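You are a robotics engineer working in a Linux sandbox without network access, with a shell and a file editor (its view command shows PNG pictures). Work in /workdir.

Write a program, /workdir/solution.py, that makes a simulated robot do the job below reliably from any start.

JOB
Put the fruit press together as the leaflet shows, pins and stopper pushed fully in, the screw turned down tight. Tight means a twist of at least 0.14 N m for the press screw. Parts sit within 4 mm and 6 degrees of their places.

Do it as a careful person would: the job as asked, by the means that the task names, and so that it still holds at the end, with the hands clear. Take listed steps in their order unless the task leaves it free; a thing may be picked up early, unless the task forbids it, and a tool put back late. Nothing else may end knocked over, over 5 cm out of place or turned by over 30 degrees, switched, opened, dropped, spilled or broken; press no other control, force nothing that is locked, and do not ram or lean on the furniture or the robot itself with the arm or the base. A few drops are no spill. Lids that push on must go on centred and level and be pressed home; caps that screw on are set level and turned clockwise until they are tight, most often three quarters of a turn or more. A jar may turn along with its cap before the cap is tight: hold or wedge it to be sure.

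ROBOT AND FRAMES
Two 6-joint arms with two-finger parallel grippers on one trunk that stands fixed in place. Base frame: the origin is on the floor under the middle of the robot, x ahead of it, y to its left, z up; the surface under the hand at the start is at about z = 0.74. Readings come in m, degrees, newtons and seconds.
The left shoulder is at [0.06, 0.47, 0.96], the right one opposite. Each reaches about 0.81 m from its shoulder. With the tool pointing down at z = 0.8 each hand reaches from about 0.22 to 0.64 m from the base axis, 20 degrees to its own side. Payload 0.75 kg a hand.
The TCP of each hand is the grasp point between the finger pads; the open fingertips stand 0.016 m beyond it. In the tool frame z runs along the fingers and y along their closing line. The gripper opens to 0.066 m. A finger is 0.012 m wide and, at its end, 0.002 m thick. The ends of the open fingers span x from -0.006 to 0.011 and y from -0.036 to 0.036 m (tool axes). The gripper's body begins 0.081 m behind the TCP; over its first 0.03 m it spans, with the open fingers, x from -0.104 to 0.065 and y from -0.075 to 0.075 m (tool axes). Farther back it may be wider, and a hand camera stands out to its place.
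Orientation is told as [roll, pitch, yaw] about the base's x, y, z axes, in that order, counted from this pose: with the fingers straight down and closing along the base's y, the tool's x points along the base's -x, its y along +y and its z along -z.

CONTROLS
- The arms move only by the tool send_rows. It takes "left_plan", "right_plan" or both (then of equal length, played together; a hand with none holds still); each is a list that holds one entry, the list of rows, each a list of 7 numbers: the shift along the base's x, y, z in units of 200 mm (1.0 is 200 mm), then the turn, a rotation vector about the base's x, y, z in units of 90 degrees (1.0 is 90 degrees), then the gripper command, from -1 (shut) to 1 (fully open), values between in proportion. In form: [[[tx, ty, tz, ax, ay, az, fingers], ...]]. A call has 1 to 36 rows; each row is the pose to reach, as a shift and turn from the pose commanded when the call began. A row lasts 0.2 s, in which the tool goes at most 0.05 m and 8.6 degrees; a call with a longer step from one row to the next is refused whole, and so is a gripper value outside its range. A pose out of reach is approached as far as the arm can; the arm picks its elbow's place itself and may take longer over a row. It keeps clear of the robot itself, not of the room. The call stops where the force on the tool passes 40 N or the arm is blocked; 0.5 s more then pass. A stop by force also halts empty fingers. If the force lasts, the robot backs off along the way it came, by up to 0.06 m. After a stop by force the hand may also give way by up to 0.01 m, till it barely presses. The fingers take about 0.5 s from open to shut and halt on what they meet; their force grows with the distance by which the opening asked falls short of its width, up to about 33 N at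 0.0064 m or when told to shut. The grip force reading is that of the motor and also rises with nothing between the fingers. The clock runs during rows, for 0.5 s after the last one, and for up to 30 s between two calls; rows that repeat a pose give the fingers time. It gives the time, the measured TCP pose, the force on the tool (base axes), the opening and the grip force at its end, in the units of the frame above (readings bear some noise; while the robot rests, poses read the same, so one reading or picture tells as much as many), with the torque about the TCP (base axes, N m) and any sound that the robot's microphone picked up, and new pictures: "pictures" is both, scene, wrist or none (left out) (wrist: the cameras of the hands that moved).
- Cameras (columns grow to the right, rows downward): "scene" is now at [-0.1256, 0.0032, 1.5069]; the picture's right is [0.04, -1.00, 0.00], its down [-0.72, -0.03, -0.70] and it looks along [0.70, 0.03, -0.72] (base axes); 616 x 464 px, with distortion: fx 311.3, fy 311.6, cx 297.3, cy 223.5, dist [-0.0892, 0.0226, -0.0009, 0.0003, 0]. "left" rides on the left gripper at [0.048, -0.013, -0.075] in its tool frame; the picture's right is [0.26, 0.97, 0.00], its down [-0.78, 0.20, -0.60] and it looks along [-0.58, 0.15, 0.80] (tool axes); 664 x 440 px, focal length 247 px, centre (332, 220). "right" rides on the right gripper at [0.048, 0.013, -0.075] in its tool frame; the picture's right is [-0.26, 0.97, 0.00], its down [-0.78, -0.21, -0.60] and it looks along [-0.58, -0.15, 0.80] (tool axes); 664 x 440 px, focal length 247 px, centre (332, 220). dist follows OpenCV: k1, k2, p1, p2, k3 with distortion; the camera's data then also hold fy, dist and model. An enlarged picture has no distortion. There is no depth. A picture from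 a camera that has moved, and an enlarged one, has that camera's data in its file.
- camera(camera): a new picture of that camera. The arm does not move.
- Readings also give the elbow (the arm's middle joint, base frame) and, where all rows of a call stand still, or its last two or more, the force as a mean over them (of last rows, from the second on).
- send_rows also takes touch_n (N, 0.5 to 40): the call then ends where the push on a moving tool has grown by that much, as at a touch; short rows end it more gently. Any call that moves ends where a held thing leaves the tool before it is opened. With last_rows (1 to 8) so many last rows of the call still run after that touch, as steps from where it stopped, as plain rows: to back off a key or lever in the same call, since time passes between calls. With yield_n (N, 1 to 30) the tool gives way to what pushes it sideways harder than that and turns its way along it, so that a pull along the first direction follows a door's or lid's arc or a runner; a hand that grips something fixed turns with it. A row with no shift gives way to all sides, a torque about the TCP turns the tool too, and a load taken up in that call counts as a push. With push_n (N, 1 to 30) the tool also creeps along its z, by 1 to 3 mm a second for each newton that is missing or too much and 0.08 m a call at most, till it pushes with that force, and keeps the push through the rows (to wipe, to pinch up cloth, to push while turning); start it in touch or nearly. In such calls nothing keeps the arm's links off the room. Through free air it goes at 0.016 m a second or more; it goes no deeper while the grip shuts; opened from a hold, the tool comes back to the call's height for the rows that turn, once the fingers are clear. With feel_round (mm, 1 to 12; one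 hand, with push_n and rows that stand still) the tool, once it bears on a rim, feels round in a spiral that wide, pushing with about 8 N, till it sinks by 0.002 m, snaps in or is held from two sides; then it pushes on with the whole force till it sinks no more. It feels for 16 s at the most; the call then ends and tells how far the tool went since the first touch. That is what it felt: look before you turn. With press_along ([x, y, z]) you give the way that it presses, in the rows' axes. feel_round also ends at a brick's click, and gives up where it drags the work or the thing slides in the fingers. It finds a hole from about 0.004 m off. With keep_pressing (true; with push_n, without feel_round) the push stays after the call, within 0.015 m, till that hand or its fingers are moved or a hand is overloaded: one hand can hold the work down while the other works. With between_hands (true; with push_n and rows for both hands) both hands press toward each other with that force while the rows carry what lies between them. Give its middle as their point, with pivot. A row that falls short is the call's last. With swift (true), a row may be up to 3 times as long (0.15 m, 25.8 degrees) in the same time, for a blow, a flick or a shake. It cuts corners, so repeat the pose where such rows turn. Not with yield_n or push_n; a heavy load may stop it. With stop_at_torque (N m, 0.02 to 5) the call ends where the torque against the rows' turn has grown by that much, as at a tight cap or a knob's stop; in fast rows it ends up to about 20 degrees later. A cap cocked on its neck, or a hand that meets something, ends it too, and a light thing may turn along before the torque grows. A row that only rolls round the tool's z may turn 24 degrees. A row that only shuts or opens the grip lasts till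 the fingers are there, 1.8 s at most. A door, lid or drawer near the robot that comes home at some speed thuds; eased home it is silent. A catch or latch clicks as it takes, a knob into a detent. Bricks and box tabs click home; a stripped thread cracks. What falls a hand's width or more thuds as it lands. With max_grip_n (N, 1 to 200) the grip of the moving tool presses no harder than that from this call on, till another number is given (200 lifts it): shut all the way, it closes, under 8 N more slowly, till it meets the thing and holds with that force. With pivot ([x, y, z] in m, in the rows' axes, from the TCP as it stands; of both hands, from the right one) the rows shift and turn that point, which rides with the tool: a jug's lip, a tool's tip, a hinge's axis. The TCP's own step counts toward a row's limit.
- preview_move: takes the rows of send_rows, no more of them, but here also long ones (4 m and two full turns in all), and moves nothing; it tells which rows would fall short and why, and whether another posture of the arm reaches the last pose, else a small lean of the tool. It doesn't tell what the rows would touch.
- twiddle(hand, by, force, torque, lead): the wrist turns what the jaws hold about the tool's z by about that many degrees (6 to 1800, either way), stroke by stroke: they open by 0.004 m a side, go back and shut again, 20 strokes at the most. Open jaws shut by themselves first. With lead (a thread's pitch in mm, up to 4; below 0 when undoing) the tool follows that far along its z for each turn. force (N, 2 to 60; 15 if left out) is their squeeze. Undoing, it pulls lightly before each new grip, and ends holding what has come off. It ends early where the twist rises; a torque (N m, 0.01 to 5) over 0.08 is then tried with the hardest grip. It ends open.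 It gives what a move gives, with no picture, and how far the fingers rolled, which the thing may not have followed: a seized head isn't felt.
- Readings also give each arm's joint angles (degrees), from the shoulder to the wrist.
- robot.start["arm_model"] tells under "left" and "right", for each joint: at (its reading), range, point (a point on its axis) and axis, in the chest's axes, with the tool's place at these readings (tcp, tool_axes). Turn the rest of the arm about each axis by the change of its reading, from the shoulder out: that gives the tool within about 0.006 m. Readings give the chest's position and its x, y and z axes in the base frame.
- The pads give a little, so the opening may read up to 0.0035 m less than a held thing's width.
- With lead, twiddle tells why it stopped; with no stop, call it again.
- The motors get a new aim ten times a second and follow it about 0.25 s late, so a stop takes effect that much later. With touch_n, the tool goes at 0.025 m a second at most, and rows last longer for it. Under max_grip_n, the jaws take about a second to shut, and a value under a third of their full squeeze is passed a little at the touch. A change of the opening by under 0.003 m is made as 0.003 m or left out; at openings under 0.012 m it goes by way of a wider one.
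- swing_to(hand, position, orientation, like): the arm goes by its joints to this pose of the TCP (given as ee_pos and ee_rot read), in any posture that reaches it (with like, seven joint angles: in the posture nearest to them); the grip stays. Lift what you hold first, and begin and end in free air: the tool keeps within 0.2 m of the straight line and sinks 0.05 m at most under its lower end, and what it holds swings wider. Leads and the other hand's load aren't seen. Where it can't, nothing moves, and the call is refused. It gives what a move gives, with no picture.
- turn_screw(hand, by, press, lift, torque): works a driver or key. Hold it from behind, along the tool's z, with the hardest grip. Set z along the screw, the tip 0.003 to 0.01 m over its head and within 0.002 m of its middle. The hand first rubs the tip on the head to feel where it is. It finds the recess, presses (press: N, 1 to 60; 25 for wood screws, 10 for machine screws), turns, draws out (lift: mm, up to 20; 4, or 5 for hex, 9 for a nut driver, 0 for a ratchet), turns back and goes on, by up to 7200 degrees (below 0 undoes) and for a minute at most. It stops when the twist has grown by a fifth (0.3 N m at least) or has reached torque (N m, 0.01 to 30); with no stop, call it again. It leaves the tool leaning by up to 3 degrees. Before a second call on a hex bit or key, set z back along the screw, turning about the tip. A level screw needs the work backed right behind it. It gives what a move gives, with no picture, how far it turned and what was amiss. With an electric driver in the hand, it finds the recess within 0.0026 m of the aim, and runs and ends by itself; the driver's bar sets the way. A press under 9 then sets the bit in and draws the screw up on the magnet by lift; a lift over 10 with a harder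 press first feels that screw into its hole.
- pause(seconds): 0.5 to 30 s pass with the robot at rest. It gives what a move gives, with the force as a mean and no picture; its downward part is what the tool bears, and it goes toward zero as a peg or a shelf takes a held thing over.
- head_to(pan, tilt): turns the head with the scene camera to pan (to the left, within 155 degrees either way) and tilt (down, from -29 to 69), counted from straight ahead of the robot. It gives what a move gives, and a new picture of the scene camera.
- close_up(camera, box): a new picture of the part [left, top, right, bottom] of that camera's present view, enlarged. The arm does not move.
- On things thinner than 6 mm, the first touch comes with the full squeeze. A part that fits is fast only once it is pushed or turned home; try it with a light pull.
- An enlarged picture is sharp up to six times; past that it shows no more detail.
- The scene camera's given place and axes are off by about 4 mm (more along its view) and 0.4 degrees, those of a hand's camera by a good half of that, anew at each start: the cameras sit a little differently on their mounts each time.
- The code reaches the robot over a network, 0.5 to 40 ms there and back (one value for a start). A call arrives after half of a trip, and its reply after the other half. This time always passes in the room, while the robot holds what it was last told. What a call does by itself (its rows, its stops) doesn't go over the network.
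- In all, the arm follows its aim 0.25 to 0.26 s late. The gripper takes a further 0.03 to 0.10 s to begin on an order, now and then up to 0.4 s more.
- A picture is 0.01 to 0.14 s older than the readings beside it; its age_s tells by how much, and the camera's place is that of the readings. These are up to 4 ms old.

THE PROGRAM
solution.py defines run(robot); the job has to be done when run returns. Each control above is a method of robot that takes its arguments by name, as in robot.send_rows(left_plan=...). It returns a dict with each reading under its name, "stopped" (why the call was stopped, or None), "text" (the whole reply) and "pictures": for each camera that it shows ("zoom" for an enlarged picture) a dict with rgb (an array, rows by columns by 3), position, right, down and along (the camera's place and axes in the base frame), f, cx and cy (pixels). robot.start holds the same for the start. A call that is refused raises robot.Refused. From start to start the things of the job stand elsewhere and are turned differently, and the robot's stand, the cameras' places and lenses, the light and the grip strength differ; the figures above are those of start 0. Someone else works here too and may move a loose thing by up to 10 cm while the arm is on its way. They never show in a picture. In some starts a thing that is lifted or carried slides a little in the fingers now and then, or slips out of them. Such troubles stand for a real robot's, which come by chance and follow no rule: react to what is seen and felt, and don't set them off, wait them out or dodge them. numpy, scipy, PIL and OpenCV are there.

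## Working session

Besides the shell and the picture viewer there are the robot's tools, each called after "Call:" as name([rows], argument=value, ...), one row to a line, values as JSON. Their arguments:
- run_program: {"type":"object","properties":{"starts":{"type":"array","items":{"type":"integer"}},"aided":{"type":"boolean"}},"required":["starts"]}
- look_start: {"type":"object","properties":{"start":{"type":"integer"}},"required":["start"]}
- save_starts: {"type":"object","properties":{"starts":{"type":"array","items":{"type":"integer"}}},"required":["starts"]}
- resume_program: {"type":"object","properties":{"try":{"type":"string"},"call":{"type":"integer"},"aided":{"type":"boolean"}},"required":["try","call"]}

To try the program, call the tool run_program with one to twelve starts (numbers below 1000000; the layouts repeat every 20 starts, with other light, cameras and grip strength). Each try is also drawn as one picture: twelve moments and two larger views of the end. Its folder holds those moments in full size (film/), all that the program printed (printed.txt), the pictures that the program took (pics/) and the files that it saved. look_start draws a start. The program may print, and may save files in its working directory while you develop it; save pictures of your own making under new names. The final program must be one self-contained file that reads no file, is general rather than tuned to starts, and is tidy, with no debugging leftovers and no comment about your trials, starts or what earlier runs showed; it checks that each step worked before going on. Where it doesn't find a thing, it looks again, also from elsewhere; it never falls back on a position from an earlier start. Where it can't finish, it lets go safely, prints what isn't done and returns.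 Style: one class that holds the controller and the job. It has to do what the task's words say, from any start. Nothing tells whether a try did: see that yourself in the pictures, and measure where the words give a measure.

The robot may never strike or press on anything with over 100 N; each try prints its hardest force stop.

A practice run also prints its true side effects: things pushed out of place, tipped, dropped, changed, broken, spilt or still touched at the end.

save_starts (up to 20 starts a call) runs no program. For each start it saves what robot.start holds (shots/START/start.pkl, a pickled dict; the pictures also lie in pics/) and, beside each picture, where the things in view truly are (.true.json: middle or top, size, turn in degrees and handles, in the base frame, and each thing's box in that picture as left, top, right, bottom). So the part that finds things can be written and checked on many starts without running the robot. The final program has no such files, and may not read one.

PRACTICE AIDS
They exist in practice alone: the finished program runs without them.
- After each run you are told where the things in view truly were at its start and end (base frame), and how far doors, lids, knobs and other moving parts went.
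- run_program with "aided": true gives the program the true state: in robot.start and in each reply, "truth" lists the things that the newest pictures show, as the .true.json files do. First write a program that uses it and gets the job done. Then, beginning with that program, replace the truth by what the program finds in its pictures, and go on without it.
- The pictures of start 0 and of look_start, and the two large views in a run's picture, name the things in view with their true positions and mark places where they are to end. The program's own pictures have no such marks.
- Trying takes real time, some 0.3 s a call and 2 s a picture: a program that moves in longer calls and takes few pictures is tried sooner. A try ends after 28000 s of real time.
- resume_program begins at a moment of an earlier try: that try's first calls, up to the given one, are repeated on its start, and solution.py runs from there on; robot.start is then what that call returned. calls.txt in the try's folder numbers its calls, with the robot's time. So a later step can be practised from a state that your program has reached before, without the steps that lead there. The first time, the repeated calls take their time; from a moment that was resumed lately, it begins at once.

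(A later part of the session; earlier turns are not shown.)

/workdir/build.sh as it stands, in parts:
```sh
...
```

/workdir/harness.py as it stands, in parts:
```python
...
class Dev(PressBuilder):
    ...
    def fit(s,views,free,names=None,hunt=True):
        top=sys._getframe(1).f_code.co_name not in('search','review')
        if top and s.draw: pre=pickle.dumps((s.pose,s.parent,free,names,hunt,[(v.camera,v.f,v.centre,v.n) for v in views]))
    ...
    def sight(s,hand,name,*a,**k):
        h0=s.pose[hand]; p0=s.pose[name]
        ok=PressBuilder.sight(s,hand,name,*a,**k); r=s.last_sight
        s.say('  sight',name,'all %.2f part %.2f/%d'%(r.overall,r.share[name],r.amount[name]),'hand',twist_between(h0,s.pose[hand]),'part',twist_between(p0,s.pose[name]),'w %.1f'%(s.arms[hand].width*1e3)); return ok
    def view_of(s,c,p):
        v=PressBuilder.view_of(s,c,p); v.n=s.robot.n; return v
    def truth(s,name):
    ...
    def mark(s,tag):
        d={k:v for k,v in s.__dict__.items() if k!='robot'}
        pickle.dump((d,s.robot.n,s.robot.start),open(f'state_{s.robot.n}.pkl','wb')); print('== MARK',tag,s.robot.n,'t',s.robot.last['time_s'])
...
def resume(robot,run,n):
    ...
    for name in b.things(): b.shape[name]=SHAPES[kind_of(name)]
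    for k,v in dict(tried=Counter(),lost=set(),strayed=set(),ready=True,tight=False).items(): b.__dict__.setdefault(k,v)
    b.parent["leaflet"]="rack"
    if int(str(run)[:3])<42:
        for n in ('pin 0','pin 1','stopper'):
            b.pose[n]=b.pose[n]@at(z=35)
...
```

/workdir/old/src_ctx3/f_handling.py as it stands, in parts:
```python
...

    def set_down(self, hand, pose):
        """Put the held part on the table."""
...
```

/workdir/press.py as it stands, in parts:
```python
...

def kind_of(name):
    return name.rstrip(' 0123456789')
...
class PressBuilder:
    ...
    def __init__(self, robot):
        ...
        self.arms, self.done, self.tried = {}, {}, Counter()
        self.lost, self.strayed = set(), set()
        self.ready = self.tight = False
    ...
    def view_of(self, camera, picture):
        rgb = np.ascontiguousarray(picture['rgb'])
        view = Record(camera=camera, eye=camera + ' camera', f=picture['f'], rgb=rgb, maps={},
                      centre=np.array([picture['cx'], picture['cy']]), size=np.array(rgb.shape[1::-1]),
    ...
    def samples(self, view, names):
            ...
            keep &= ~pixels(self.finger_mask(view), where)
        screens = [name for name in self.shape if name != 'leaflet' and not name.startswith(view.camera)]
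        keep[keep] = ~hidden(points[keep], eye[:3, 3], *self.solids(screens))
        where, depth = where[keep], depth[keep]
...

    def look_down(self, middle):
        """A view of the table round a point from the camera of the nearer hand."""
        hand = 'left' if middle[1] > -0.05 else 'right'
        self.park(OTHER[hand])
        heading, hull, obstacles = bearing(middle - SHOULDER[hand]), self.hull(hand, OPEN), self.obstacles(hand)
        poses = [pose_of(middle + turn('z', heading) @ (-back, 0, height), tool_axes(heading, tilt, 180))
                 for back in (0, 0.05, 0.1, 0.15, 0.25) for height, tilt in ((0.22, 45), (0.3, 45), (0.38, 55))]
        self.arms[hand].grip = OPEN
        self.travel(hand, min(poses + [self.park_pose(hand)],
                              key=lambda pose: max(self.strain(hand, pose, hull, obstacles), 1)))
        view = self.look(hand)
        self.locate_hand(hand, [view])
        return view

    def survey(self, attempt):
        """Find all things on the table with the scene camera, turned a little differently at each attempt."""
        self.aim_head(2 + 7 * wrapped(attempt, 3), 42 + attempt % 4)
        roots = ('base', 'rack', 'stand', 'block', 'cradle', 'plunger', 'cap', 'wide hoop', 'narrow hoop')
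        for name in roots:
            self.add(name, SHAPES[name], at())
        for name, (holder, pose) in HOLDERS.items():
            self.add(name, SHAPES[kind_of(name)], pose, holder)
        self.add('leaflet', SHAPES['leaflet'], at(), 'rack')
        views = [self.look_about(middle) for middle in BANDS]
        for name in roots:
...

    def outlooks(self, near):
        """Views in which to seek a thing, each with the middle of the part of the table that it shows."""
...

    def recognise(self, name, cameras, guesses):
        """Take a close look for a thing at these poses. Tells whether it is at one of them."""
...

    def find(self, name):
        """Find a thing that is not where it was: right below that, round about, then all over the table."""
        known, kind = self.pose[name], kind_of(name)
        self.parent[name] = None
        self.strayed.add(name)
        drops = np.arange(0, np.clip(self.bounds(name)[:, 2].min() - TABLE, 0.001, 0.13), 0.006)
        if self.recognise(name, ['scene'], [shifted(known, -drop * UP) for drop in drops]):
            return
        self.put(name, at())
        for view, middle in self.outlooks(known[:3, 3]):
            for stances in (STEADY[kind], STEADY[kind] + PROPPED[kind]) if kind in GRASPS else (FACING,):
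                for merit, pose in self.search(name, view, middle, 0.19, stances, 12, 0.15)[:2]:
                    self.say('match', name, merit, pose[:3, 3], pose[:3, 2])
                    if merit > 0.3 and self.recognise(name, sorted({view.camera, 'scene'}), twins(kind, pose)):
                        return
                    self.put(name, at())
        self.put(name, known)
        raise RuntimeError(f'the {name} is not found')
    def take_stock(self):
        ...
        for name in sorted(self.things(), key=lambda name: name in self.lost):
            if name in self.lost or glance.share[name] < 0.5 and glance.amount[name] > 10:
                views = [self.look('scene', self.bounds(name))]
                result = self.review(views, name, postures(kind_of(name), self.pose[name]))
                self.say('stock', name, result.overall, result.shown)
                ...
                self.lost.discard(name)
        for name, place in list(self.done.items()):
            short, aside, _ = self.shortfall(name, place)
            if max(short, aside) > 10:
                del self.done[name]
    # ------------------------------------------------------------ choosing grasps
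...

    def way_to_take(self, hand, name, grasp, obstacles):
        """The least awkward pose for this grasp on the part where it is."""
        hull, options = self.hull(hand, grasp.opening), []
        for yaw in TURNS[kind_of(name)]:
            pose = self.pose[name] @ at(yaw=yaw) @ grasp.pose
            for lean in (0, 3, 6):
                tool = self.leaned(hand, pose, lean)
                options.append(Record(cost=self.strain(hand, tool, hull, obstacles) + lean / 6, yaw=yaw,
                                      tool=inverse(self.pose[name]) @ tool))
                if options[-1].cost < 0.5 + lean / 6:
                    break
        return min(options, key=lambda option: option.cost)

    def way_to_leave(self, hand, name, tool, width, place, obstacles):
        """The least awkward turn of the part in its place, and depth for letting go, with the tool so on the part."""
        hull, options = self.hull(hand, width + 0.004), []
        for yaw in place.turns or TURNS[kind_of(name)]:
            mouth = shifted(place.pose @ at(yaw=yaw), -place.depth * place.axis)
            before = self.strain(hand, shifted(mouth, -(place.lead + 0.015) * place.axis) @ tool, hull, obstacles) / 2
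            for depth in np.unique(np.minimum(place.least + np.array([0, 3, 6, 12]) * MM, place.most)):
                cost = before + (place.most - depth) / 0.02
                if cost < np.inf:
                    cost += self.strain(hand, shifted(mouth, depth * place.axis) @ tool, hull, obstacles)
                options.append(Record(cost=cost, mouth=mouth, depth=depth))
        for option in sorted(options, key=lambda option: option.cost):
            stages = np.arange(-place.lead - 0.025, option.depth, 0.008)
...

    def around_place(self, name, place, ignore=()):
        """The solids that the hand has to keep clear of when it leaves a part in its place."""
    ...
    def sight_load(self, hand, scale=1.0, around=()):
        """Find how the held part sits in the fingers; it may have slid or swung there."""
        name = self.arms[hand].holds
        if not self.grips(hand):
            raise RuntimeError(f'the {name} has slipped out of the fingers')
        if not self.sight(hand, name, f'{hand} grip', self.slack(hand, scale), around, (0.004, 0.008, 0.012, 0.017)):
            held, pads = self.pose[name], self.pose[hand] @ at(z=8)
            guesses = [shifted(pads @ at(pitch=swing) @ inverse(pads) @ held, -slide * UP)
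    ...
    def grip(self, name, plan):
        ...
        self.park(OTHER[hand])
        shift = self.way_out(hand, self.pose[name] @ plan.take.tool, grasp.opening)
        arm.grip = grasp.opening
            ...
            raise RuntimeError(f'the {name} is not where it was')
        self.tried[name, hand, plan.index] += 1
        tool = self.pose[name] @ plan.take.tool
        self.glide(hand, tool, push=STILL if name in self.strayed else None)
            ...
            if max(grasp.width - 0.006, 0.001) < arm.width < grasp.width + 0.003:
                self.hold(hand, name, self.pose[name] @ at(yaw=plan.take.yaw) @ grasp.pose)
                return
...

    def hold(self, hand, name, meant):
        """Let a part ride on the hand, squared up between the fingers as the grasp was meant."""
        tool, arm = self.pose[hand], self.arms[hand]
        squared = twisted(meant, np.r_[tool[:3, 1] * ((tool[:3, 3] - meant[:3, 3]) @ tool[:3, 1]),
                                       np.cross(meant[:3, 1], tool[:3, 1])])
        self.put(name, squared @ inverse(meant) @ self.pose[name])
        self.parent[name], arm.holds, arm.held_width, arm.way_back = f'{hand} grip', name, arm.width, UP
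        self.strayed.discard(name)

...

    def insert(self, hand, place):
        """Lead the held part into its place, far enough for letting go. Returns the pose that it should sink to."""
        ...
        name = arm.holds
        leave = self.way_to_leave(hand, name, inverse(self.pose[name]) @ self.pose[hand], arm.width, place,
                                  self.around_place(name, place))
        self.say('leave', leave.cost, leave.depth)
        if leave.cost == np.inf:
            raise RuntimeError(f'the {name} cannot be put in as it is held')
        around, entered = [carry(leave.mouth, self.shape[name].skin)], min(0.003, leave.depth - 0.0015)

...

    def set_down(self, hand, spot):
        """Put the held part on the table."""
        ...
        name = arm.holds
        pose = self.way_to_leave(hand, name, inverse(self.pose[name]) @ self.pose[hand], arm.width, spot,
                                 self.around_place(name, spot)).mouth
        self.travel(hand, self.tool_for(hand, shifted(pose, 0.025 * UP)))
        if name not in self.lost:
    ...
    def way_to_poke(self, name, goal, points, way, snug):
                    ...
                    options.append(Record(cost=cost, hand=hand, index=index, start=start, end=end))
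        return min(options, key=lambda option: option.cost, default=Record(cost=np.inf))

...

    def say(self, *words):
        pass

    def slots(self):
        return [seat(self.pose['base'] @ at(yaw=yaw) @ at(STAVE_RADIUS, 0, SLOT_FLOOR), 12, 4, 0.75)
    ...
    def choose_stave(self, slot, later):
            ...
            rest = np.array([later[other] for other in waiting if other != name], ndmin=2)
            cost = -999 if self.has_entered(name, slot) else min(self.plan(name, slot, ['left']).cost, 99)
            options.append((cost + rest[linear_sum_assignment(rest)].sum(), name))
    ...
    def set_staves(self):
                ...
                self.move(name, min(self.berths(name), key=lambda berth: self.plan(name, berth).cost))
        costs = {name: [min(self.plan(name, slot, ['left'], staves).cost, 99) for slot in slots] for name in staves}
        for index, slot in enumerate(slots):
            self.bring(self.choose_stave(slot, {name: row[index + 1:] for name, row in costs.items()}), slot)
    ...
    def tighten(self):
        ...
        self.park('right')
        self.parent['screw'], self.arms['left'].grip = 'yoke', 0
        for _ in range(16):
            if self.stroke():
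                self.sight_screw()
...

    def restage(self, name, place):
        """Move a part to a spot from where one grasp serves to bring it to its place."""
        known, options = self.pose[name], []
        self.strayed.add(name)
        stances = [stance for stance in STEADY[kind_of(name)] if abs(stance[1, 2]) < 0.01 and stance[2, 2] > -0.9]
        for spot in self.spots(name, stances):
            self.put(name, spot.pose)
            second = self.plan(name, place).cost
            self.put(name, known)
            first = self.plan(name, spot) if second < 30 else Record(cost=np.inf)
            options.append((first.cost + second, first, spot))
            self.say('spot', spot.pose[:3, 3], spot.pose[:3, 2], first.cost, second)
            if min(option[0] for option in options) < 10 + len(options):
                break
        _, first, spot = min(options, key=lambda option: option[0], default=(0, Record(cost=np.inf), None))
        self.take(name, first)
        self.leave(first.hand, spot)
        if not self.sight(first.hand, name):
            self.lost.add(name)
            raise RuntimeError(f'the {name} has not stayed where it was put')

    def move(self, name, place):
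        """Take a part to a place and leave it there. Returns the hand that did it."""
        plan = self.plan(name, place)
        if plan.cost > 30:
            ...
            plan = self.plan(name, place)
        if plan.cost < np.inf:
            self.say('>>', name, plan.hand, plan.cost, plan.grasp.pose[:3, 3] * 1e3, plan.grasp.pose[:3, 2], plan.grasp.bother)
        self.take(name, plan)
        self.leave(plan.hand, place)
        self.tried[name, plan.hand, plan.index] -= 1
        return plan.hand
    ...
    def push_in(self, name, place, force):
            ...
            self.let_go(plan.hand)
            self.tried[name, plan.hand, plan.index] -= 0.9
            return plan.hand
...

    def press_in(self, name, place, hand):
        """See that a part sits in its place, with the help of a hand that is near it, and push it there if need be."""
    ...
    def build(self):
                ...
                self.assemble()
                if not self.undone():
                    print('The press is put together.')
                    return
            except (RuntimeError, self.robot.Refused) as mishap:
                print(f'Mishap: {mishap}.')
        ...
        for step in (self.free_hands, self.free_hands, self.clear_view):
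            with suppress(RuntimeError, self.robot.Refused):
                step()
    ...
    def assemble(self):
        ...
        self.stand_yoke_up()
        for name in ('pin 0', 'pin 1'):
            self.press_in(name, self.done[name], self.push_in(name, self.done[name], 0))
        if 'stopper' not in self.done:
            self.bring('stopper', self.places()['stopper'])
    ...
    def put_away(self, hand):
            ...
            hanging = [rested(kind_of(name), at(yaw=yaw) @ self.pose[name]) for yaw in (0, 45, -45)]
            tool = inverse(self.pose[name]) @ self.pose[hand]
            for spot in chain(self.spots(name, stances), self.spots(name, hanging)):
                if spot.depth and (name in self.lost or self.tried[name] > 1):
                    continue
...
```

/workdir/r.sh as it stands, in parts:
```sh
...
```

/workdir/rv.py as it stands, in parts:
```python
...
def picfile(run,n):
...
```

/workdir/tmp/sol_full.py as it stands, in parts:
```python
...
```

```bash
cd /workdir; cat > tmp/e3.py <<'E'
from ed import *
sub('a','''def kind_of(name):''','''def squared(meant, tool):
    """How a part moves as the fingers of this tool shut on it, when the grasp was meant to have that pose."""
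    middle = tool[:3, 1] * ((tool[:3, 3] - meant[:3, 3]) @ tool[:3, 1])
    return twisted(meant, np.r_[middle, np.cross(meant[:3, 1], tool[:3, 1])]) @ inverse(meant)


def cheapest(options):
    return min(options, key=lambda option: option.cost, default=Record(cost=np.inf))


def kind_of(name):''')
fn('f','way_to_take','''
    def way_to_take(self, hand, name, grasp, obstacles):
        """The least awkward pose for this grasp on the part where it is. Poses are in the part's frame."""
        hull, options = self.hull(hand, grasp.opening), []
        for yaw in TURNS[kind_of(name)]:
            meant = at(yaw=yaw) @ grasp.pose
            for lean in (0, 3, 6):
                tool = self.leaned(hand, self.pose[name] @ meant, lean)
                options.append(Record(cost=self.strain(hand, tool, hull, obstacles) + lean / 6, hand=hand, grasp=grasp,
                                      meant=meant, tool=inverse(self.pose[name]) @ tool))
                if options[-1].cost < 0.5 + lean / 6:
                    break
        return cheapest(options)

    def ways_to_take(self, name, hands=SIDE, ignore=()):
        """The grasps that can be had on a part, the least awkward first; one that was tried before counts as worse."""
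        obstacles = self.solids([thing for thing in self.things() if thing not in ignore])
        choice, ways = GRASPS[kind_of(name)] + RESCUES.get(kind_of(name), []) * (name in self.strayed), []
        for hand, (index, grasp) in product(hands, enumerate(choice)):
            way = self.way_to_take(hand, name, grasp, obstacles)
            way.key = name, hand, index
            way.cost += grasp.bother + self.tried[way.key]
            ways += [way] * (way.cost < np.inf)
        return sorted(ways, key=lambda way: way.cost)
'''.replace("ways += [way] * (way.cost < np.inf)","if way.cost < np.inf:\n                ways.append(way)"))
fn('f','way_to_leave','''
    def way_to_leave(self, hand, name, tool, width, place, ignore=()):
        """The least awkward turn of the part in its place, and depth for letting go, with the tool so on the part."""
        obstacles = self.solids([thing for thing in self.things()
                                 if thing not in (name, *ignore) and kind_of(thing) != place.snug])
        hull, options, best = self.hull(hand, width + 0.004), [], Record(cost=np.inf)
        for yaw in place.turns or TURNS[kind_of(name)]:
            mouth = shifted(place.pose @ at(yaw=yaw), -place.depth * place.axis)
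            before = self.strain(hand, shifted(mouth, -(place.lead + 0.015) * place.axis) @ tool, hull, obstacles) / 2
            for depth in np.unique(np.minimum(place.least + np.array([0, 3, 6, 12]) * MM, place.most)):
                cost = before + (place.most - depth) / 0.02
                if cost < np.inf:
                    cost += self.strain(hand, shifted(mouth, depth * place.axis) @ tool, hull, obstacles)
                options.append(Record(cost=cost, mouth=mouth, depth=depth))
        for option in sorted(options, key=lambda option: option.cost):
            if option.cost < best.cost:
                room = min(self.room(carry(shifted(option.mouth, depth * place.axis) @ tool, hull), obstacles)
                           for depth in np.arange(-place.lead - 0.025, option.depth, 0.008))
                option.cost += max(0.004 / (room + 0.001) - 1, 0) if room > -0.001 else np.inf
                best = cheapest([best, option])
        return best

    def way_to_unload(self, hand, place):
        """The way to leave the held part in a place, as it sits in the fingers now."""
        arm = self.arms[hand]
        return self.way_to_leave(hand, arm.holds, inverse(self.pose[arm.holds]) @ self.pose[hand], arm.width, place)
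''')
fn('f','around_place','')
fn('f','plan','''
    def plan(self, name, place, ways=None, ignore=()):
        """Of the ways to take a part, the one that is least awkward for bringing it to a place."""
        best = Record(cost=np.inf)
        for way in self.ways_to_take(name) if ways is None else ways:
            if way.cost < best.cost:
                tool = inverse(squared(way.meant, way.tool)) @ way.tool
                leave = self.way_to_leave(way.hand, name, tool, way.grasp.width, place, ignore)
                best = cheapest([best, Record(**vars(way) | {'cost': way.cost + leave.cost})])
        return best
''')
sub('f','plan.take.tool','plan.tool',99)
sub('f','self.tried[name, hand, plan.index] += 1\n        tool','self.tried[plan.key] += 1\n        tool')
sub('f','self.pose[name] @ at(yaw=plan.take.yaw) @ grasp.pose','self.pose[name] @ plan.meant')
fn('f','hold','''
    def hold(self, hand, name, meant):
        """Let a part ride on the hand, squared up between the fingers as the grasp was meant."""
        arm = self.arms[hand]
        self.put(name, squared(meant, self.pose[hand]) @ self.pose[name])
        self.parent[name], arm.holds, arm.held_width, arm.way_back = f'{hand} grip', name, arm.width, UP
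        self.strayed.discard(name)
''')
sub('f','''    def insert(self, hand, place):''','''    def insert(self, hand, place, leave):''')
sub('f','''        leave = self.way_to_leave(hand, name, inverse(self.pose[name]) @ self.pose[hand], arm.width, place,
                                  self.around_place(name, place))
        self.say('leave', leave.cost, leave.depth)
        if leave.cost == np.inf:
            raise RuntimeError(f'the {name} cannot be put in as it is held')
''','')
sub('f','''    def set_down(self, hand, spot):''','''    def set_down(self, hand, pose):''')
sub('f','''        pose = self.way_to_leave(hand, name, inverse(self.pose[name]) @ self.pose[hand], arm.width, spot,
                                 self.around_place(name, spot)).mouth
''','')
sub('f','''        name = self.arms[hand].holds
        if place.depth == 0:
            self.set_down(hand, place)
            return
        home = self.insert(hand, place)''','''        name, way = self.arms[hand].holds, self.way_to_unload(hand, place)
        self.say('leave', way.cost)
        if way.cost == np.inf:
            raise RuntimeError(f'the {name} cannot be put in its place as it is held')
        if place.depth == 0:
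            self.set_down(hand, way.mouth)
            return
        home = self.insert(hand, place, way)''')
sub('f','return min(options, key=lambda option: option.cost, default=Record(cost=np.inf))','return cheapest(options)')
# job
sub('g',"min(self.plan(name, slot, ['left']).cost, 99)","min(self.plan(name, slot, self.ways_to_take(name, ['left'])).cost, 99)")
sub('g',"""        costs = {name: [min(self.plan(name, slot, ['left'], staves).cost, 99) for slot in slots] for name in staves}
""","""        ways = {name: self.ways_to_take(name, ['left'], staves) for name in staves}
        costs = {name: [min(self.plan(name, slot, ways[name], staves).cost, 99) for slot in slots] for name in staves}
""")
sub('g','self.tried[name, plan.hand, plan.index] -= 1','self.tried[plan.key] -= 1')
sub('g','self.tried[name, plan.hand, plan.index] -= 0.9','self.tried[plan.key] -= 0.9')
sub('g','''            tool = inverse(self.pose[name]) @ self.pose[hand]
''','')
sub('g','self.way_to_leave(hand, name, tool, arm.width, spot, self.around_place(name, spot)).cost < 30','self.way_to_unload(hand, spot).cost < 30')
fn('g','restage','''
    def restage(self, name, place):
        """Move a part to a spot from where one grasp serves to bring it to its place."""
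        self.strayed.add(name)
        known, ways, options = self.pose[name], self.ways_to_take(name), []
        stances = [stance for stance in STEADY[kind_of(name)] if abs(stance[1, 2]) < 0.01 and stance[2, 2] > -0.9]
        for spot in self.spots(name, stances):
            first = self.plan(name, spot, ways)
            if first.cost < np.inf:
                self.put(name, spot.pose)
                options.append(Record(cost=first.cost + min(self.plan(name, place).cost, 99), first=first, spot=spot))
                self.put(name, known)
                self.say('spot', spot.pose[:3, 3], spot.pose[:3, 2], first.cost, options[-1].cost)
                if cheapest(options).cost < 10 + 2 * len(options) or len(options) > 20:
                    break
        if not options:
            raise RuntimeError(f'no grasp serves for the {name}')
        best = cheapest(options)
        self.take(name, best.first)
        self.leave(best.first.hand, best.spot)
        if not self.sight(best.first.hand, name):
            self.lost.add(name)
            raise RuntimeError(f'the {name} has not stayed where it was put')
''')
fn('g','press_in','''
    def sight_seat(self, name, place, hand=None):
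        """Fit a part on its way into its place, with a hand that is near it or else with a clear view.

        Returns the share of its edges that were met.
        """
        if hand:
            views = [self.look(hand), self.look('scene', self.bounds(name))]
            self.locate_hand(hand, views, {name: self.looseness(name)})
        else:
            self.clear_view()
            self.put(name, self.homed(name, place))
            views = [self.look('scene', self.bounds(name))]
        guesses = postures(kind_of(name), self.pose[name])
        guesses += [shifted(guesses[0], -out * place.axis) for out in np.arange(0, place.depth + place.lead + 0.004, 0.005)]
        share = self.review(views, name, guesses).overall
        self.say('<< seat', name, hand, 'share %.2f short %.1f aside %.1f lean %.1f' % (share, *self.shortfall(name, place)))
        return share

    def press_in(self, name, place, hand):
        """See that a part sits in its place, and push it there if need be. A hand before a pin would hide it."""
        for force in (2, 4, 7, 10, None):
            seen = place.axis @ UP < -0.5 and self.sight_seat(name, place, hand) > 0.55
            if not (seen or self.sight_seat(name, place) > 0.4) or self.shortfall(name, place)[1] > 8:
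                self.lost.add(name)
                raise RuntimeError(f'the {name} is not seen in its place')
            if self.shortfall(name, place)[0] < 2.8:
                return
            if force:
                hand = self.push_in(name, place, force)
        raise RuntimeError(f'the {name} does not go fully in')
''')
sub('g','''        for name in ('pin 0', 'pin 1'):
            self.press_in(name, self.done[name], self.push_in(name, self.done[name], 0))
''','''        for name in sorted(self.shaken):
            self.press_in(name, self.done[name], self.push_in(name, self.done[name], 0))
            self.shaken.discard(name)
''')
sub('g',"""        self.parent['screw'], self.arms['left'].grip = 'yoke', 0
""","""        self.parent['screw'], self.arms['left'].grip = 'yoke', 0
        self.shaken = {'pin 0', 'pin 1'}
""")
sub('b','self.lost, self.strayed = set(), set()','self.lost, self.strayed, self.shaken = set(), set(), set()')
sub('g',"if not self.undone():","if True:") if False else None
sub('g',"except (RuntimeError, self.robot.Refused) as mishap:","except (RuntimeError, ValueError, self.robot.Refused) as mishap:")
sub('g',"with suppress(RuntimeError, self.robot.Refused):","with suppress(RuntimeError, ValueError, self.robot.Refused):")
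# finding
sub('b',"""rgb=rgb, maps={},""","""rgb=rgb, maps={}, clear=False,""")
sub('b',"""        screens = [name for name in self.shape if name != 'leaflet' and not name.startswith(view.camera)]
""","""        screens = [name for name in (self.things() if view.clear else self.shape)
                   if name != 'leaflet' and not name.startswith(view.camera)]
""")
fn('e','look_down','''
    def look_down(self, middle):
        """A view round a point from the camera of a hand, with as little as can be in the way."""
        obstacles, options = self.solids(self.things()), []
        targets = middle + 0.015 * np.array([(1, 0, 1), (-1, 0, 1), (0, 1, 1), (0, -1, 1)])
        for hand in SIDE:
            hull, mount = self.hull(hand, OPEN), inverse(self.pose[hand]) @ self.pose[f'{hand} camera']
            options.append(Record(cost=99 + np.linalg.norm(middle - SHOULDER[hand]), hand=hand, pose=self.park_pose(hand)))
            for swing, back, (height, tilt) in product((0, 40, -40), (0, 0.05, 0.1, 0.15, 0.25),
                                                       ((0.2, 45), (0.2, 65), (0.28, 45), (0.36, 55))):
                heading = bearing(middle - SHOULDER[hand]) + swing
                pose = pose_of(middle + turn('z', heading) @ (-back, 0, height), tool_axes(heading, tilt, 180))
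                cost = self.strain(hand, pose, hull, obstacles) + 8 * np.hypot(back, height) + abs(swing) / 200
                if cost < np.inf:
                    cost += 5 * hidden(targets, (pose @ mount)[:3, 3], *obstacles).mean()
                options.append(Record(cost=cost, hand=hand, pose=pose))
        best = cheapest(options)
        self.park(OTHER[best.hand])
        self.arms[best.hand].grip = OPEN
        self.travel(best.hand, best.pose)
        view = self.look(best.hand)
        self.locate_hand(best.hand, [view])
        return view
''')
fn('e','outlooks','''
    def leads(self, name, known):
        """Poses at which a lost thing may be: tipped or dropped from where it was, round about, or anywhere."""
        drops = np.arange(0, np.clip(carry(known, self.shape[name].skin)[:, 2].min() - TABLE, 0.001, 0.13), 0.006)
        guesses = [shifted(known, -drop * UP) for drop in drops]
        guesses += [known @ at(yaw=yaw) @ at(pitch=tip) @ at(yaw=-yaw) for yaw in (0, 90, 180, 270) for tip in (9, 18)]
        view = self.look('scene', np.concatenate([carry(pose, self.shape[name].skin) for pose in guesses]))
        if self.review([self.unexplained(view, name)], name, guesses, 1).overall > 0.55:
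            yield self.pose[name]
        near = np.r_[np.clip(known[:2, 3], (0.3, -0.6), (0.7, 0.6)), TABLE]
        steady, propped = STEADY.get(kind_of(name), FACING), PROPPED.get(kind_of(name), [])
        for look, middles, stances in ((self.look_about, [near, *BANDS], steady), (self.look_about, [near], propped),
                                       (self.look_down, [near], steady + propped), (self.look_down, BANDS, steady)):
            self.put(name, at())
            self.clear_view()
            matches = [match for middle in middles
                       for match in self.search(name, look(middle), middle, 0.19, stances, 12, 0.15)[:3]]
            for merit, pose in sorted(matches, key=lambda match: -match[0])[:4]:
                self.say('match', name, merit, pose[:3, 3], pose[:3, 2])
                if merit > 0.3:
                    yield pose
''')
fn('e','recognise','''
    def recognise(self, name, pose):
        """Look closely at a pose with the scene camera and then with a hand. Tells whether both show the thing there."""
        guesses, points = twins(kind_of(name), pose), carry(pose, self.shape[name].skin)
        self.put(name, at())
        self.clear_view()
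        views = [self.unexplained(self.look('scene', points), name)]
        views[0].clear = True
        views.append(self.unexplained(self.look(self.look_down(points.mean(axis=0)).camera, points), name))
        result = self.review(views, name, guesses, 1)
        each = [self.match([view], name) for view in views]
        self.say('recognise', name, result.overall, result.met, *['%.2f/%d' % (one.overall, one.shown) for one in each], self.pose[name][:3, 3], self.pose[name][:3, 2])
        return result.overall > 0.52 and result.met > 25 and all(one.overall > 0.42 or one.shown < 12 for one in each)
''')
fn('e','find','''
    def find(self, name):
        """Find a thing that is not where it was."""
        known, refuted = self.pose[name], []
        self.parent[name] = None
        self.strayed.add(name)
        try:
            for pose in self.leads(name, known):
                if all(max(np.divide(gap(pose, other), (5, 10))) > 1 for other in refuted):
                    if self.recognise(name, pose):
                        known = self.pose[name]
                        return
                    refuted.append(pose)
            raise RuntimeError(f'the {name} is not found')
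        finally:
            self.put(name, known)
''')
sub('e','''        for name, place in list(self.done.items()):
            short, aside, _ = self.shortfall(name, place)
            if max(short, aside) > 10:
                del self.done[name]''','''        gone = [name for name, place in self.done.items() if max(self.shortfall(name, place)[:2]) > 10]
        if gone:
            self.done = {name: place for name, place in self.done.items() if name not in gone}
            raise RuntimeError(f'the {gone[0]} has left its place')''')
sub('e','''            if name in self.lost or glance.share[name] < 0.5 and glance.amount[name] > 10:
''','''            if name in self.lost or glance.share[name] < 0.5 and glance.amount[name] > 10:
                self.clear_view()
''')
E
sh r.sh tmp/e3.py; sh build.sh; python -m pyflakes press.py 2>&1 | head; grep -n "around_place\|plan.take\|plan.index" press.py
python - <<'E'
s=open('/workdir/harness.py').read()
s=s.replace("lost=set(),strayed=set(),","lost=set(),strayed=set(),shaken=set(),")
s=s.replace("    b.parent[\"leaflet\"]=\"rack\"\n","    b.parent[\"leaflet\"]=\"rack\"\n    b.add('trunk',SHAPES['trunk'],np.eye(4))\n")
s=s.replace("not in('search','review')","not in('search','review','match') and not(sys._getframe(1).f_code.co_name=='sight' and len(free)==1)")
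s=s.replace("""        ok=PressBuilder.sight(s,hand,name,*a,**k); r=s.last_sight
""","""        ok=PressBuilder.sight(s,hand,name,*a,**k); r=s.last_sight
        if s.draw:
            for v in s.views[-2:]: Image.fromarray(overlay(s,v)).save(f'fits/{v.n:04d}.jpg',quality=88)
""")
s=s.replace("v.n=s.robot.n; return v","v.n=s.robot.n; s.views=getattr(s,'views',[])[-1:]+[v]; return v")
s=s.replace("if k!='robot'}","if k not in('robot','views')}")
open('/workdir/harness.py','w').write(s)
E
```

```text
python3.13: No module named pyflakes
1733:        self.tried[name, plan.index] += 1
```

```bash
cd /workdir; cat > tmp/t3.py <<'E'
from st import *
import time,glob
for run in ('042_start45','042_start47','042_start51'):
    n=sorted(int(f[:-4].split('_')[-1]) for f in glob.glob(f'runs/{run}/state_*.pkl'))[0]
    b=load(run,n); t=time.time()
    staves=[f'stave {k}' for k in range(8)]; slots=b.slots()
    ways={name:b.ways_to_take(name,['left'],staves) for name in staves}
    costs={name:[min(b.plan(name,slot,ways[name],staves).cost,99) for slot in slots] for name in staves}
    print(run,'matrix %.1fs'%(time.time()-t)); t=time.time()
    for i,slot in enumerate(slots):
        name=b.choose_stave(slot,{n:r[i+1:] for n,r in costs.items()}); p=b.plan(name,slot)
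        print(' ',name,p.hand,'%.1f'%p.cost,'w%.0f b%.1f'%(p.grasp.width*1e3,p.grasp.bother),end=';'); b.put(name,slot.pose); b.parent[name]=None; b.done[name]=slot
    print('%.1fs'%(time.time()-t))
    for name in (*STEPS,'stopper'):
        t=time.time(); pl=b.places()[name]; p=b.plan(name,pl)
        print(' ',name,getattr(p,'hand',None),'%.1f'%p.cost,'%.1fs'%(time.time()-t),end=';'); b.put(name,pl.pose); b.parent[name]=None
    print()
E
sh r.sh tmp/t3.py; grep ">>" runs/042_start47/printed.txt | cut -c1-50
```

```text
042_start45 matrix 4.2s
  stave 3 left 1.1 w8 b0.0;  stave 4 left 2.2 w8 b0.0;  stave 1 left 5.4 w8 b0.0;  stave 5 left 2.5 w8 b0.0;  stave 7 left 3.2 w39 b1.8;  stave 6 left 8.5 w39 b1.5;  stave 0 left 0.9 w8 b0.0;  stave 2 left 2.2 w8 b0.3;26.1s
  wide hoop left 0.0 2.6s;  narrow hoop left 0.1 1.6s;  plunger left 0.0 1.7s;  cap right 2.8 2.3s;  yoke right 0.0 0.2s;  pin 0 right 0.5 4.7s;  pin 1 None inf 3.8s;  screw right 0.7 1.0s;  stopper right 0.0 3.6s;
042_start47 matrix 4.5s
  stave 2 left 1.0 w8 b0.0;  stave 5 left 1.2 w8 b0.0;  stave 0 left 1.3 w8 b0.0;  stave 3 left 0.8 w8 b0.0;  stave 7 left 2.1 w39 b1.0;  stave 6 left 8.8 w39 b1.5;  stave 1 left 0.7 w8 b0.0;  stave 4 left 2.2 w8 b0.3;29.7s
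  wide hoop left 0.0 1.5s;  narrow hoop left 0.1 1.7s;  plunger left 0.0 1.7s;  cap right 3.0 2.5s;  yoke right 0.0 0.2s;  pin 0 right 0.5 4.2s;  pin 1 None inf 4.2s;  screw right 0.9 1.0s;  stopper right 0.0 3.8s;
042_start51 matrix 4.9s
  stave 3 left 1.0 w8 b0.0;  stave 5 left 1.3 w8 b0.0;  stave 1 left 2.5 w8 b0.0;  stave 2 left 0.8 w8 b0.0;  stave 7 left 2.3 w39 b1.0;  stave 6 left 8.9 w39 b1.5;  stave 0 left 0.3 w8 b0.0;  stave 4 left 2.4 w8 b0.0;31.5s
  wide hoop left 0.0 1.8s;  narrow hoop left 0.1 1.4s;  plunger left 0.0 1.8s;  cap right 2.1 2.5s;  yoke right 0.0 0.1s;  pin 0 right 1.1 4.5s;  pin 1 None inf 4.4s;  screw right 0.7 1.1s;  stopper right 0.0 4.2s;
44 >> stave 2 left 1.0 [ -2.5   0.  108. ] [ 0.   
71 >> stave 3 left 0.074 [ -2.5   0.  108. ] [ 0. 
95 >> stave 0 left 1.691 [ -2.5   0.  108. ] [ 0. 
121 >> stave 5 left 1.921 [ -2.5   0.  108. ] [ 0.
143 >> stave 7 left 2.194 [ -6.76   0.   111.49] [
168 >> stave 6 left 12.165 [-10.78   0.   122.47] 
194 >> stave 1 left 0.725 [ -2.5   0.  108. ] [ 0.
217 >> stave 4 left 2.442 [ -2.5   0.  108. ] [ 0.
251 >> wide hoop left 0.0 [71.   -2.11 32.33] [ 0.
283 >> narrow hoop left 0.11 [66.4   2.11 22.83] [
312 >> plunger left 0.0 [  0.   0. 124.] [ 0.87  0
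347 >> cap right 3.023 [-3.86  0.   19.29] [ 0.77 
378 >> yoke right 0.002 [  0.    0.  211.6] [-0.42
413 >> pin 0 right 0.5 [ -8.68   0.   -31.69] [0.5
466 >> pin 1 left 1.921 [-11.59   0.   -24.32] [0.
500 >> screw right 0.978 [-4.07 -0.72 67.28] [ 0.9
651 >> stopper right 0.0 [ -7.38   0.   -24.2 ] [0
```

```bash
cd /workdir; cat > mk.py <<'E'
"""press.py -> self-contained solution.py (strips the practice hooks)"""
import re
s=open('press.py').read()
s=s.replace("    def say(self, *words):\n        pass\n\n","")
s=s.replace("        if plan.cost < np.inf:\n            self.say('>>'","        self.say('>>'")
s='\n'.join(l for l in s.split('\n') if not re.match(r'\s*self\.(say\(|mark\(|last_sight)',l))
s=re.sub(r'\n{3,}(    )',r'\n\n\1',s).rstrip('\n')
s+='\n\n\ndef run(robot):\n    PressBuilder(robot).build()\n'
compile(s,'solution.py','exec')
open('solution.py','w').write(s)
print(len(s.split('\n')),'lines; longest',max(map(len,s.split('\n'))))
E
python mk.py
```

```text
2065 lines; longest 179
```

Call:
run_program(starts=[53])

```text
start 53: the program ran to its end; ended at 2857 s after 1207 calls; force stops 18, the hardest at 40 N; side effects: none; picture: runs/044_start53/film.png
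truly, at the start (base frame, m): basket stave middle [0.6, 0.441, 0.801], turned -90.0 degrees; basket stave middle [0.6, 0.377, 0.801], turned -90.0 degrees; basket stave middle [0.6, 0.313, 0.801], turned -90.0 degrees; basket stave middle [0.6, 0.249, 0.801], turned -90.0 degrees; basket stave middle [0.66, 0.441, 0.801], turned -90.0 degrees; basket stave middle [0.66, 0.377, 0.801], turned -90.0 degrees; basket stave middle [0.66, 0.313, 0.801], turned -90.0 degrees; basket stave middle [0.66, 0.249, 0.801], turned -90.0 degrees; wide black hoop middle [0.392, 0.257, 0.753], turned -85.0 degrees; narrow bright hoop middle [0.37, 0.434, 0.748], turned -82.0 degrees; press plunger middle [0.502, -0.147, 0.807], turned -90.0 degrees; thrust cap middle [0.419, -0.257, 0.75], turned -53.0 degrees; press yoke middle [0.565, -0.385, 0.856], turned 0.0 degrees; yoke pin middle [0.601, -0.213, 0.761], turned -90.0 degrees; yoke pin middle [0.601, -0.255, 0.761], turned -90.0 degrees; spout stopper middle [0.601, -0.297, 0.761], turned -90.0 degrees
truly, at the end (base frame, m): basket stave middle [0.563, -0.004, 0.822], turned 156.0 degrees; basket stave middle [0.537, 0.069, 0.823], turned 68.0 degrees; basket stave middle [0.564, 0.101, 0.822], turned 23.0 degrees; basket stave middle [0.639, 0.069, 0.823], turned -69.0 degrees; basket stave middle [0.532, 0.027, 0.822], turned 113.0 degrees; basket stave middle [0.607, 0.1, 0.822], turned -22.0 degrees; basket stave middle [0.639, 0.025, 0.823], turned -112.0 degrees; basket stave middle [0.607, -0.004, 0.822], turned -158.0 degrees; wide black hoop middle [0.586, 0.049, 0.789], turned 96.0 degrees; narrow bright hoop middle [0.585, 0.043, 0.845], turned -12.0 degrees; press plunger middle [0.586, 0.049, 0.843],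 turned -60.0 degrees; thrust cap middle [0.586, 0.049, 0.909], turned 67.0 degrees; press yoke middle [0.56, -0.05, 0.787], turned -2.0 degrees; yoke pin middle [0.601, -0.213, 0.761], turned -90.0 degrees; yoke pin middle [0.601, -0.255, 0.761], turned -90.0 degrees; spout stopper middle [0.601, -0.297, 0.761], turned -90.0 degrees
Mishap: the yoke does not go in.
Mishap: the right arm was stopped on its way.
Mishap: the right arm was stopped on its way.
Mishap: the plunger is not found.
Mishap: the narrow hoop is not found.
Mishap: the stave 0 is not found.
Mishap: the stave 5 is not found.
Mishap: the narrow hoop is not found.
Mishap: the narrow hoop is not found.
Mishap: the yoke does not go in.
Mishap: the right arm was stopped on its way.
Mishap: the yoke has slipped out of the fingers.
Not done: yoke, pin 0, pin 1, screw, stopper, tightening the screw
```

View /workdir/runs/044_start53/film.png

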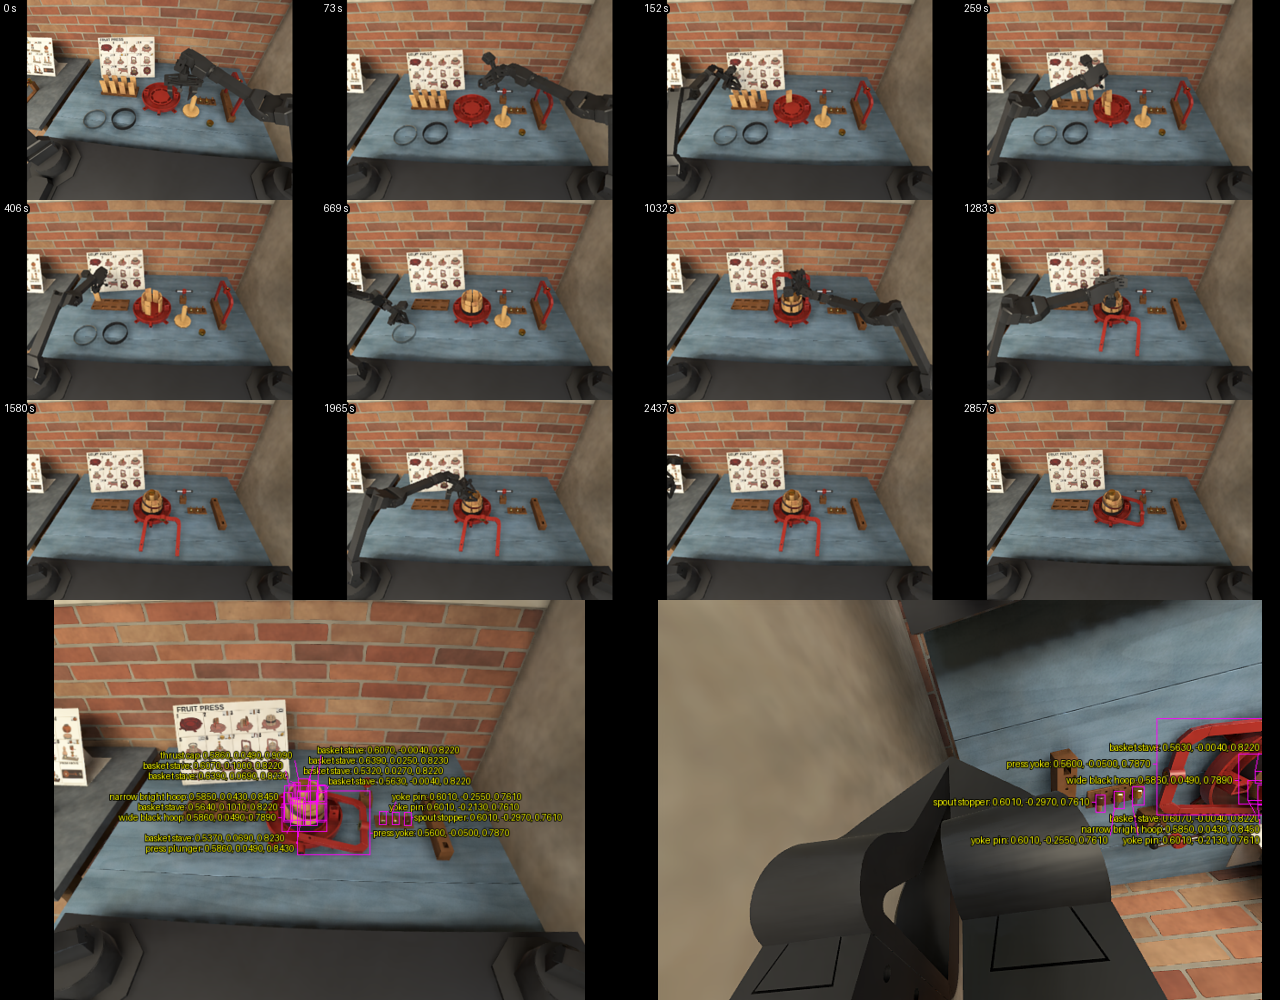

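```bash
cd /workdir; head -c 600 runs/044_start53/calls.txt; echo; grep -n -i "stop" runs/044_start53/calls.txt | cut -c1-200 | head -24
```

```text
1 1.8 s send_rows
2 3.2 s swing_to
3 4.5 s send_rows
4 7.0 s swing_to
5 8.1 s head_to
6 8.1 s close_up
7 8.2 s close_up
8 8.2 s close_up
9 38.2 s close_up
10 38.3 s close_up
11 38.3 s close_up
12 38.4 s close_up
13 38.4 s close_up
14 38.4 s close_up
15 38.5 s close_up
16 38.5 s close_up
17 38.5 s close_up
18 45.1 s send_rows
19 46.3 s send_rows
20 46.3 s camera
21 50.0 s send_rows
22 51.3 s send_rows
23 51.3 s camera
24 55.4 s send_rows
25 56.8 s send_rows
26 56.8 s camera
27 60.9 s send_rows
28 60.9 s camera
29 67.2 s send_rows
30 73.5 s send_rows
31 74.6 s send_rows
32 74.6 s camera
33 78.1 
```

```bash
cd /workdir; cat > cp.py <<'E'
"""sheet of a run's raw pictures by call number range: cp.py RUN cols scale a b [step] [camfilter]"""
import sys,glob,os,numpy as np,cv2
from PIL import Image
from dv import sheet
run,cols,sc,a,b=sys.argv[1],int(sys.argv[2]),float(sys.argv[3]),int(sys.argv[4]),int(sys.argv[5]); step=int(sys.argv[6]) if len(sys.argv)>6 else 1
calls=[l.split() for l in open(f'runs/{run}/calls.txt')]
ns=[(int(c[0]),c[1]) for c in calls if c[3] in('camera','close_up','head_to')]
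fs=sorted([f for f in glob.glob(f'runs/{run}/pics/*.png') if int(os.path.basename(f).split('_')[0])>0],key=lambda f:int(os.path.basename(f).split('_')[0]))
ims=[]
for (n,t),f in zip(ns,fs):
    if a<=n<=b and (len(sys.argv)<8 or sys.argv[7] in f):
        im=cv2.resize(np.array(Image.open(f).convert('RGB')),None,fx=sc,fy=sc,interpolation=cv2.INTER_AREA); cv2.putText(im,f'{n} {t}s',(4,14),0,.5,(0,255,255),1); ims.append(im)
print(len(ns),len(fs),len(ims[::step])); sheet(ims[::step],cols)
E
awk '$2>900 && $2<1200 {printf "%s:%s:%s ", $1,$2,substr($4,1,2)}' runs/044_start53/calls.txt | cut -c1-2500
```

```text
485:900.7:se 486:902.4:se 487:903.9:se 488:907.9:se 489:912.8:se 490:918.1:se 491:919.6:se 492:921.0:se 493:922.5:se 494:926.6:se 495:928.1:se 496:928.1:ca 497:928.1:cl 498:930.2:se 499:931.5:se 500:932.9:se 501:934.7:se 502:936.2:se 503:940.3:se 504:945.0:se 505:950.4:se 506:951.9:se 507:953.4:se 508:954.8:se 509:956.1:se 510:956.1:ca 511:956.1:cl 512:958.2:se 513:959.6:se 514:960.9:se 515:962.6:se 516:964.1:se 517:968.2:se 518:973.0:se 519:978.3:se 520:980.1:se 521:981.6:se 522:985.8:se 523:987.1:se 524:988.5:se 525:989.8:se 526:989.8:ca 527:989.9:cl 528:991.9:se 529:993.3:se 530:994.6:se 531:996.3:se 532:997.8:se 533:1001.8:se 534:1006.6:se 535:1011.9:se 536:1013.7:se 537:1015.4:se 538:1016.9:se 539:1021.1:se 540:1022.8:se 541:1024.3:se 542:1028.5:se 543:1030.2:se 544:1031.7:se 545:1033.7:se 546:1035.2:se 547:1039.3:se 548:1040.8:se 549:1042.4:se 550:1043.9:se 551:1045.4:se 552:1049.5:se 553:1053.7:se 554:1053.7:ca 555:1053.7:cl 556:1057.7:se 557:1059.9:se 558:1062.1:se 559:1064.5:se 560:1067.3:se 561:1069.0:se 562:1070.6:se 563:1072.3:se 564:1073.8:se 565:1078.0:se 566:1082.1:se 567:1086.3:se 568:1089.3:se 569:1091.5:se 570:1093.8:se 571:1096.2:se 572:1098.4:se 573:1101.0:se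 574:1102.7:se 575:1104.2:se 576:1108.5:se 577:1112.6:se 578:1116.8:se 579:1119.4:se 580:1121.5:se 581:1124.2:se 582:1126.0:se 583:1128.5:se 584:1136.3:se 585:1137.0:se 586:1137.0:ca 587:1137.0:cl 588:1139.4:se 589:1140.7:se 590:1142.0:se 591:1143.4:se 592:1146.0:se 593:1154.2:se 594:1162.0:se 595:1162.7:se 596:1162.7:cl 597:1162.7:cl 598:1162.8:cl 599:1163.0:cl 600:1163.1:cl 601:1163.7:cl 602:1166.6:cl 603:1168.6:cl 604:1171.1:cl 605:1173.8:cl 606:1179.4:se 607:1181.5:se 608:1181.5:ca 609:1181.8:cl 610:1187.3:se 611:1189.6:se 612:1189.6:cl 613:1194.8:se 614:1196.9:se 615:1196.9:ca 616:1197.3:cl 
```

```bash
cd /workdir; awk '$2>780 && $2<900 && $4!="send_rows" {printf "%s:%s:%s ", $1,$2,substr($4,1,2)}' runs/044_start53/calls.txt; python cp.py 044_start53 4 0.55 440 557
```

```text
415:782.2:ca 416:782.2:cl 418:784.3:ca 419:784.4:cl 425:792.2:ca 426:792.2:cl 429:797.0:ca 430:797.1:cl 432:804.3:cl 433:804.4:cl 434:804.4:cl 435:804.6:cl 436:804.7:cl 439:818.3:ca 440:818.3:cl 447:829.8:ca 448:829.8:cl 450:835.9:ca 451:836.0:cl 453:838.6:ca 454:838.6:cl 467:865.3:ca 468:865.4:cl 481:896.0:ca 482:896.1:cl 506 506 19
```

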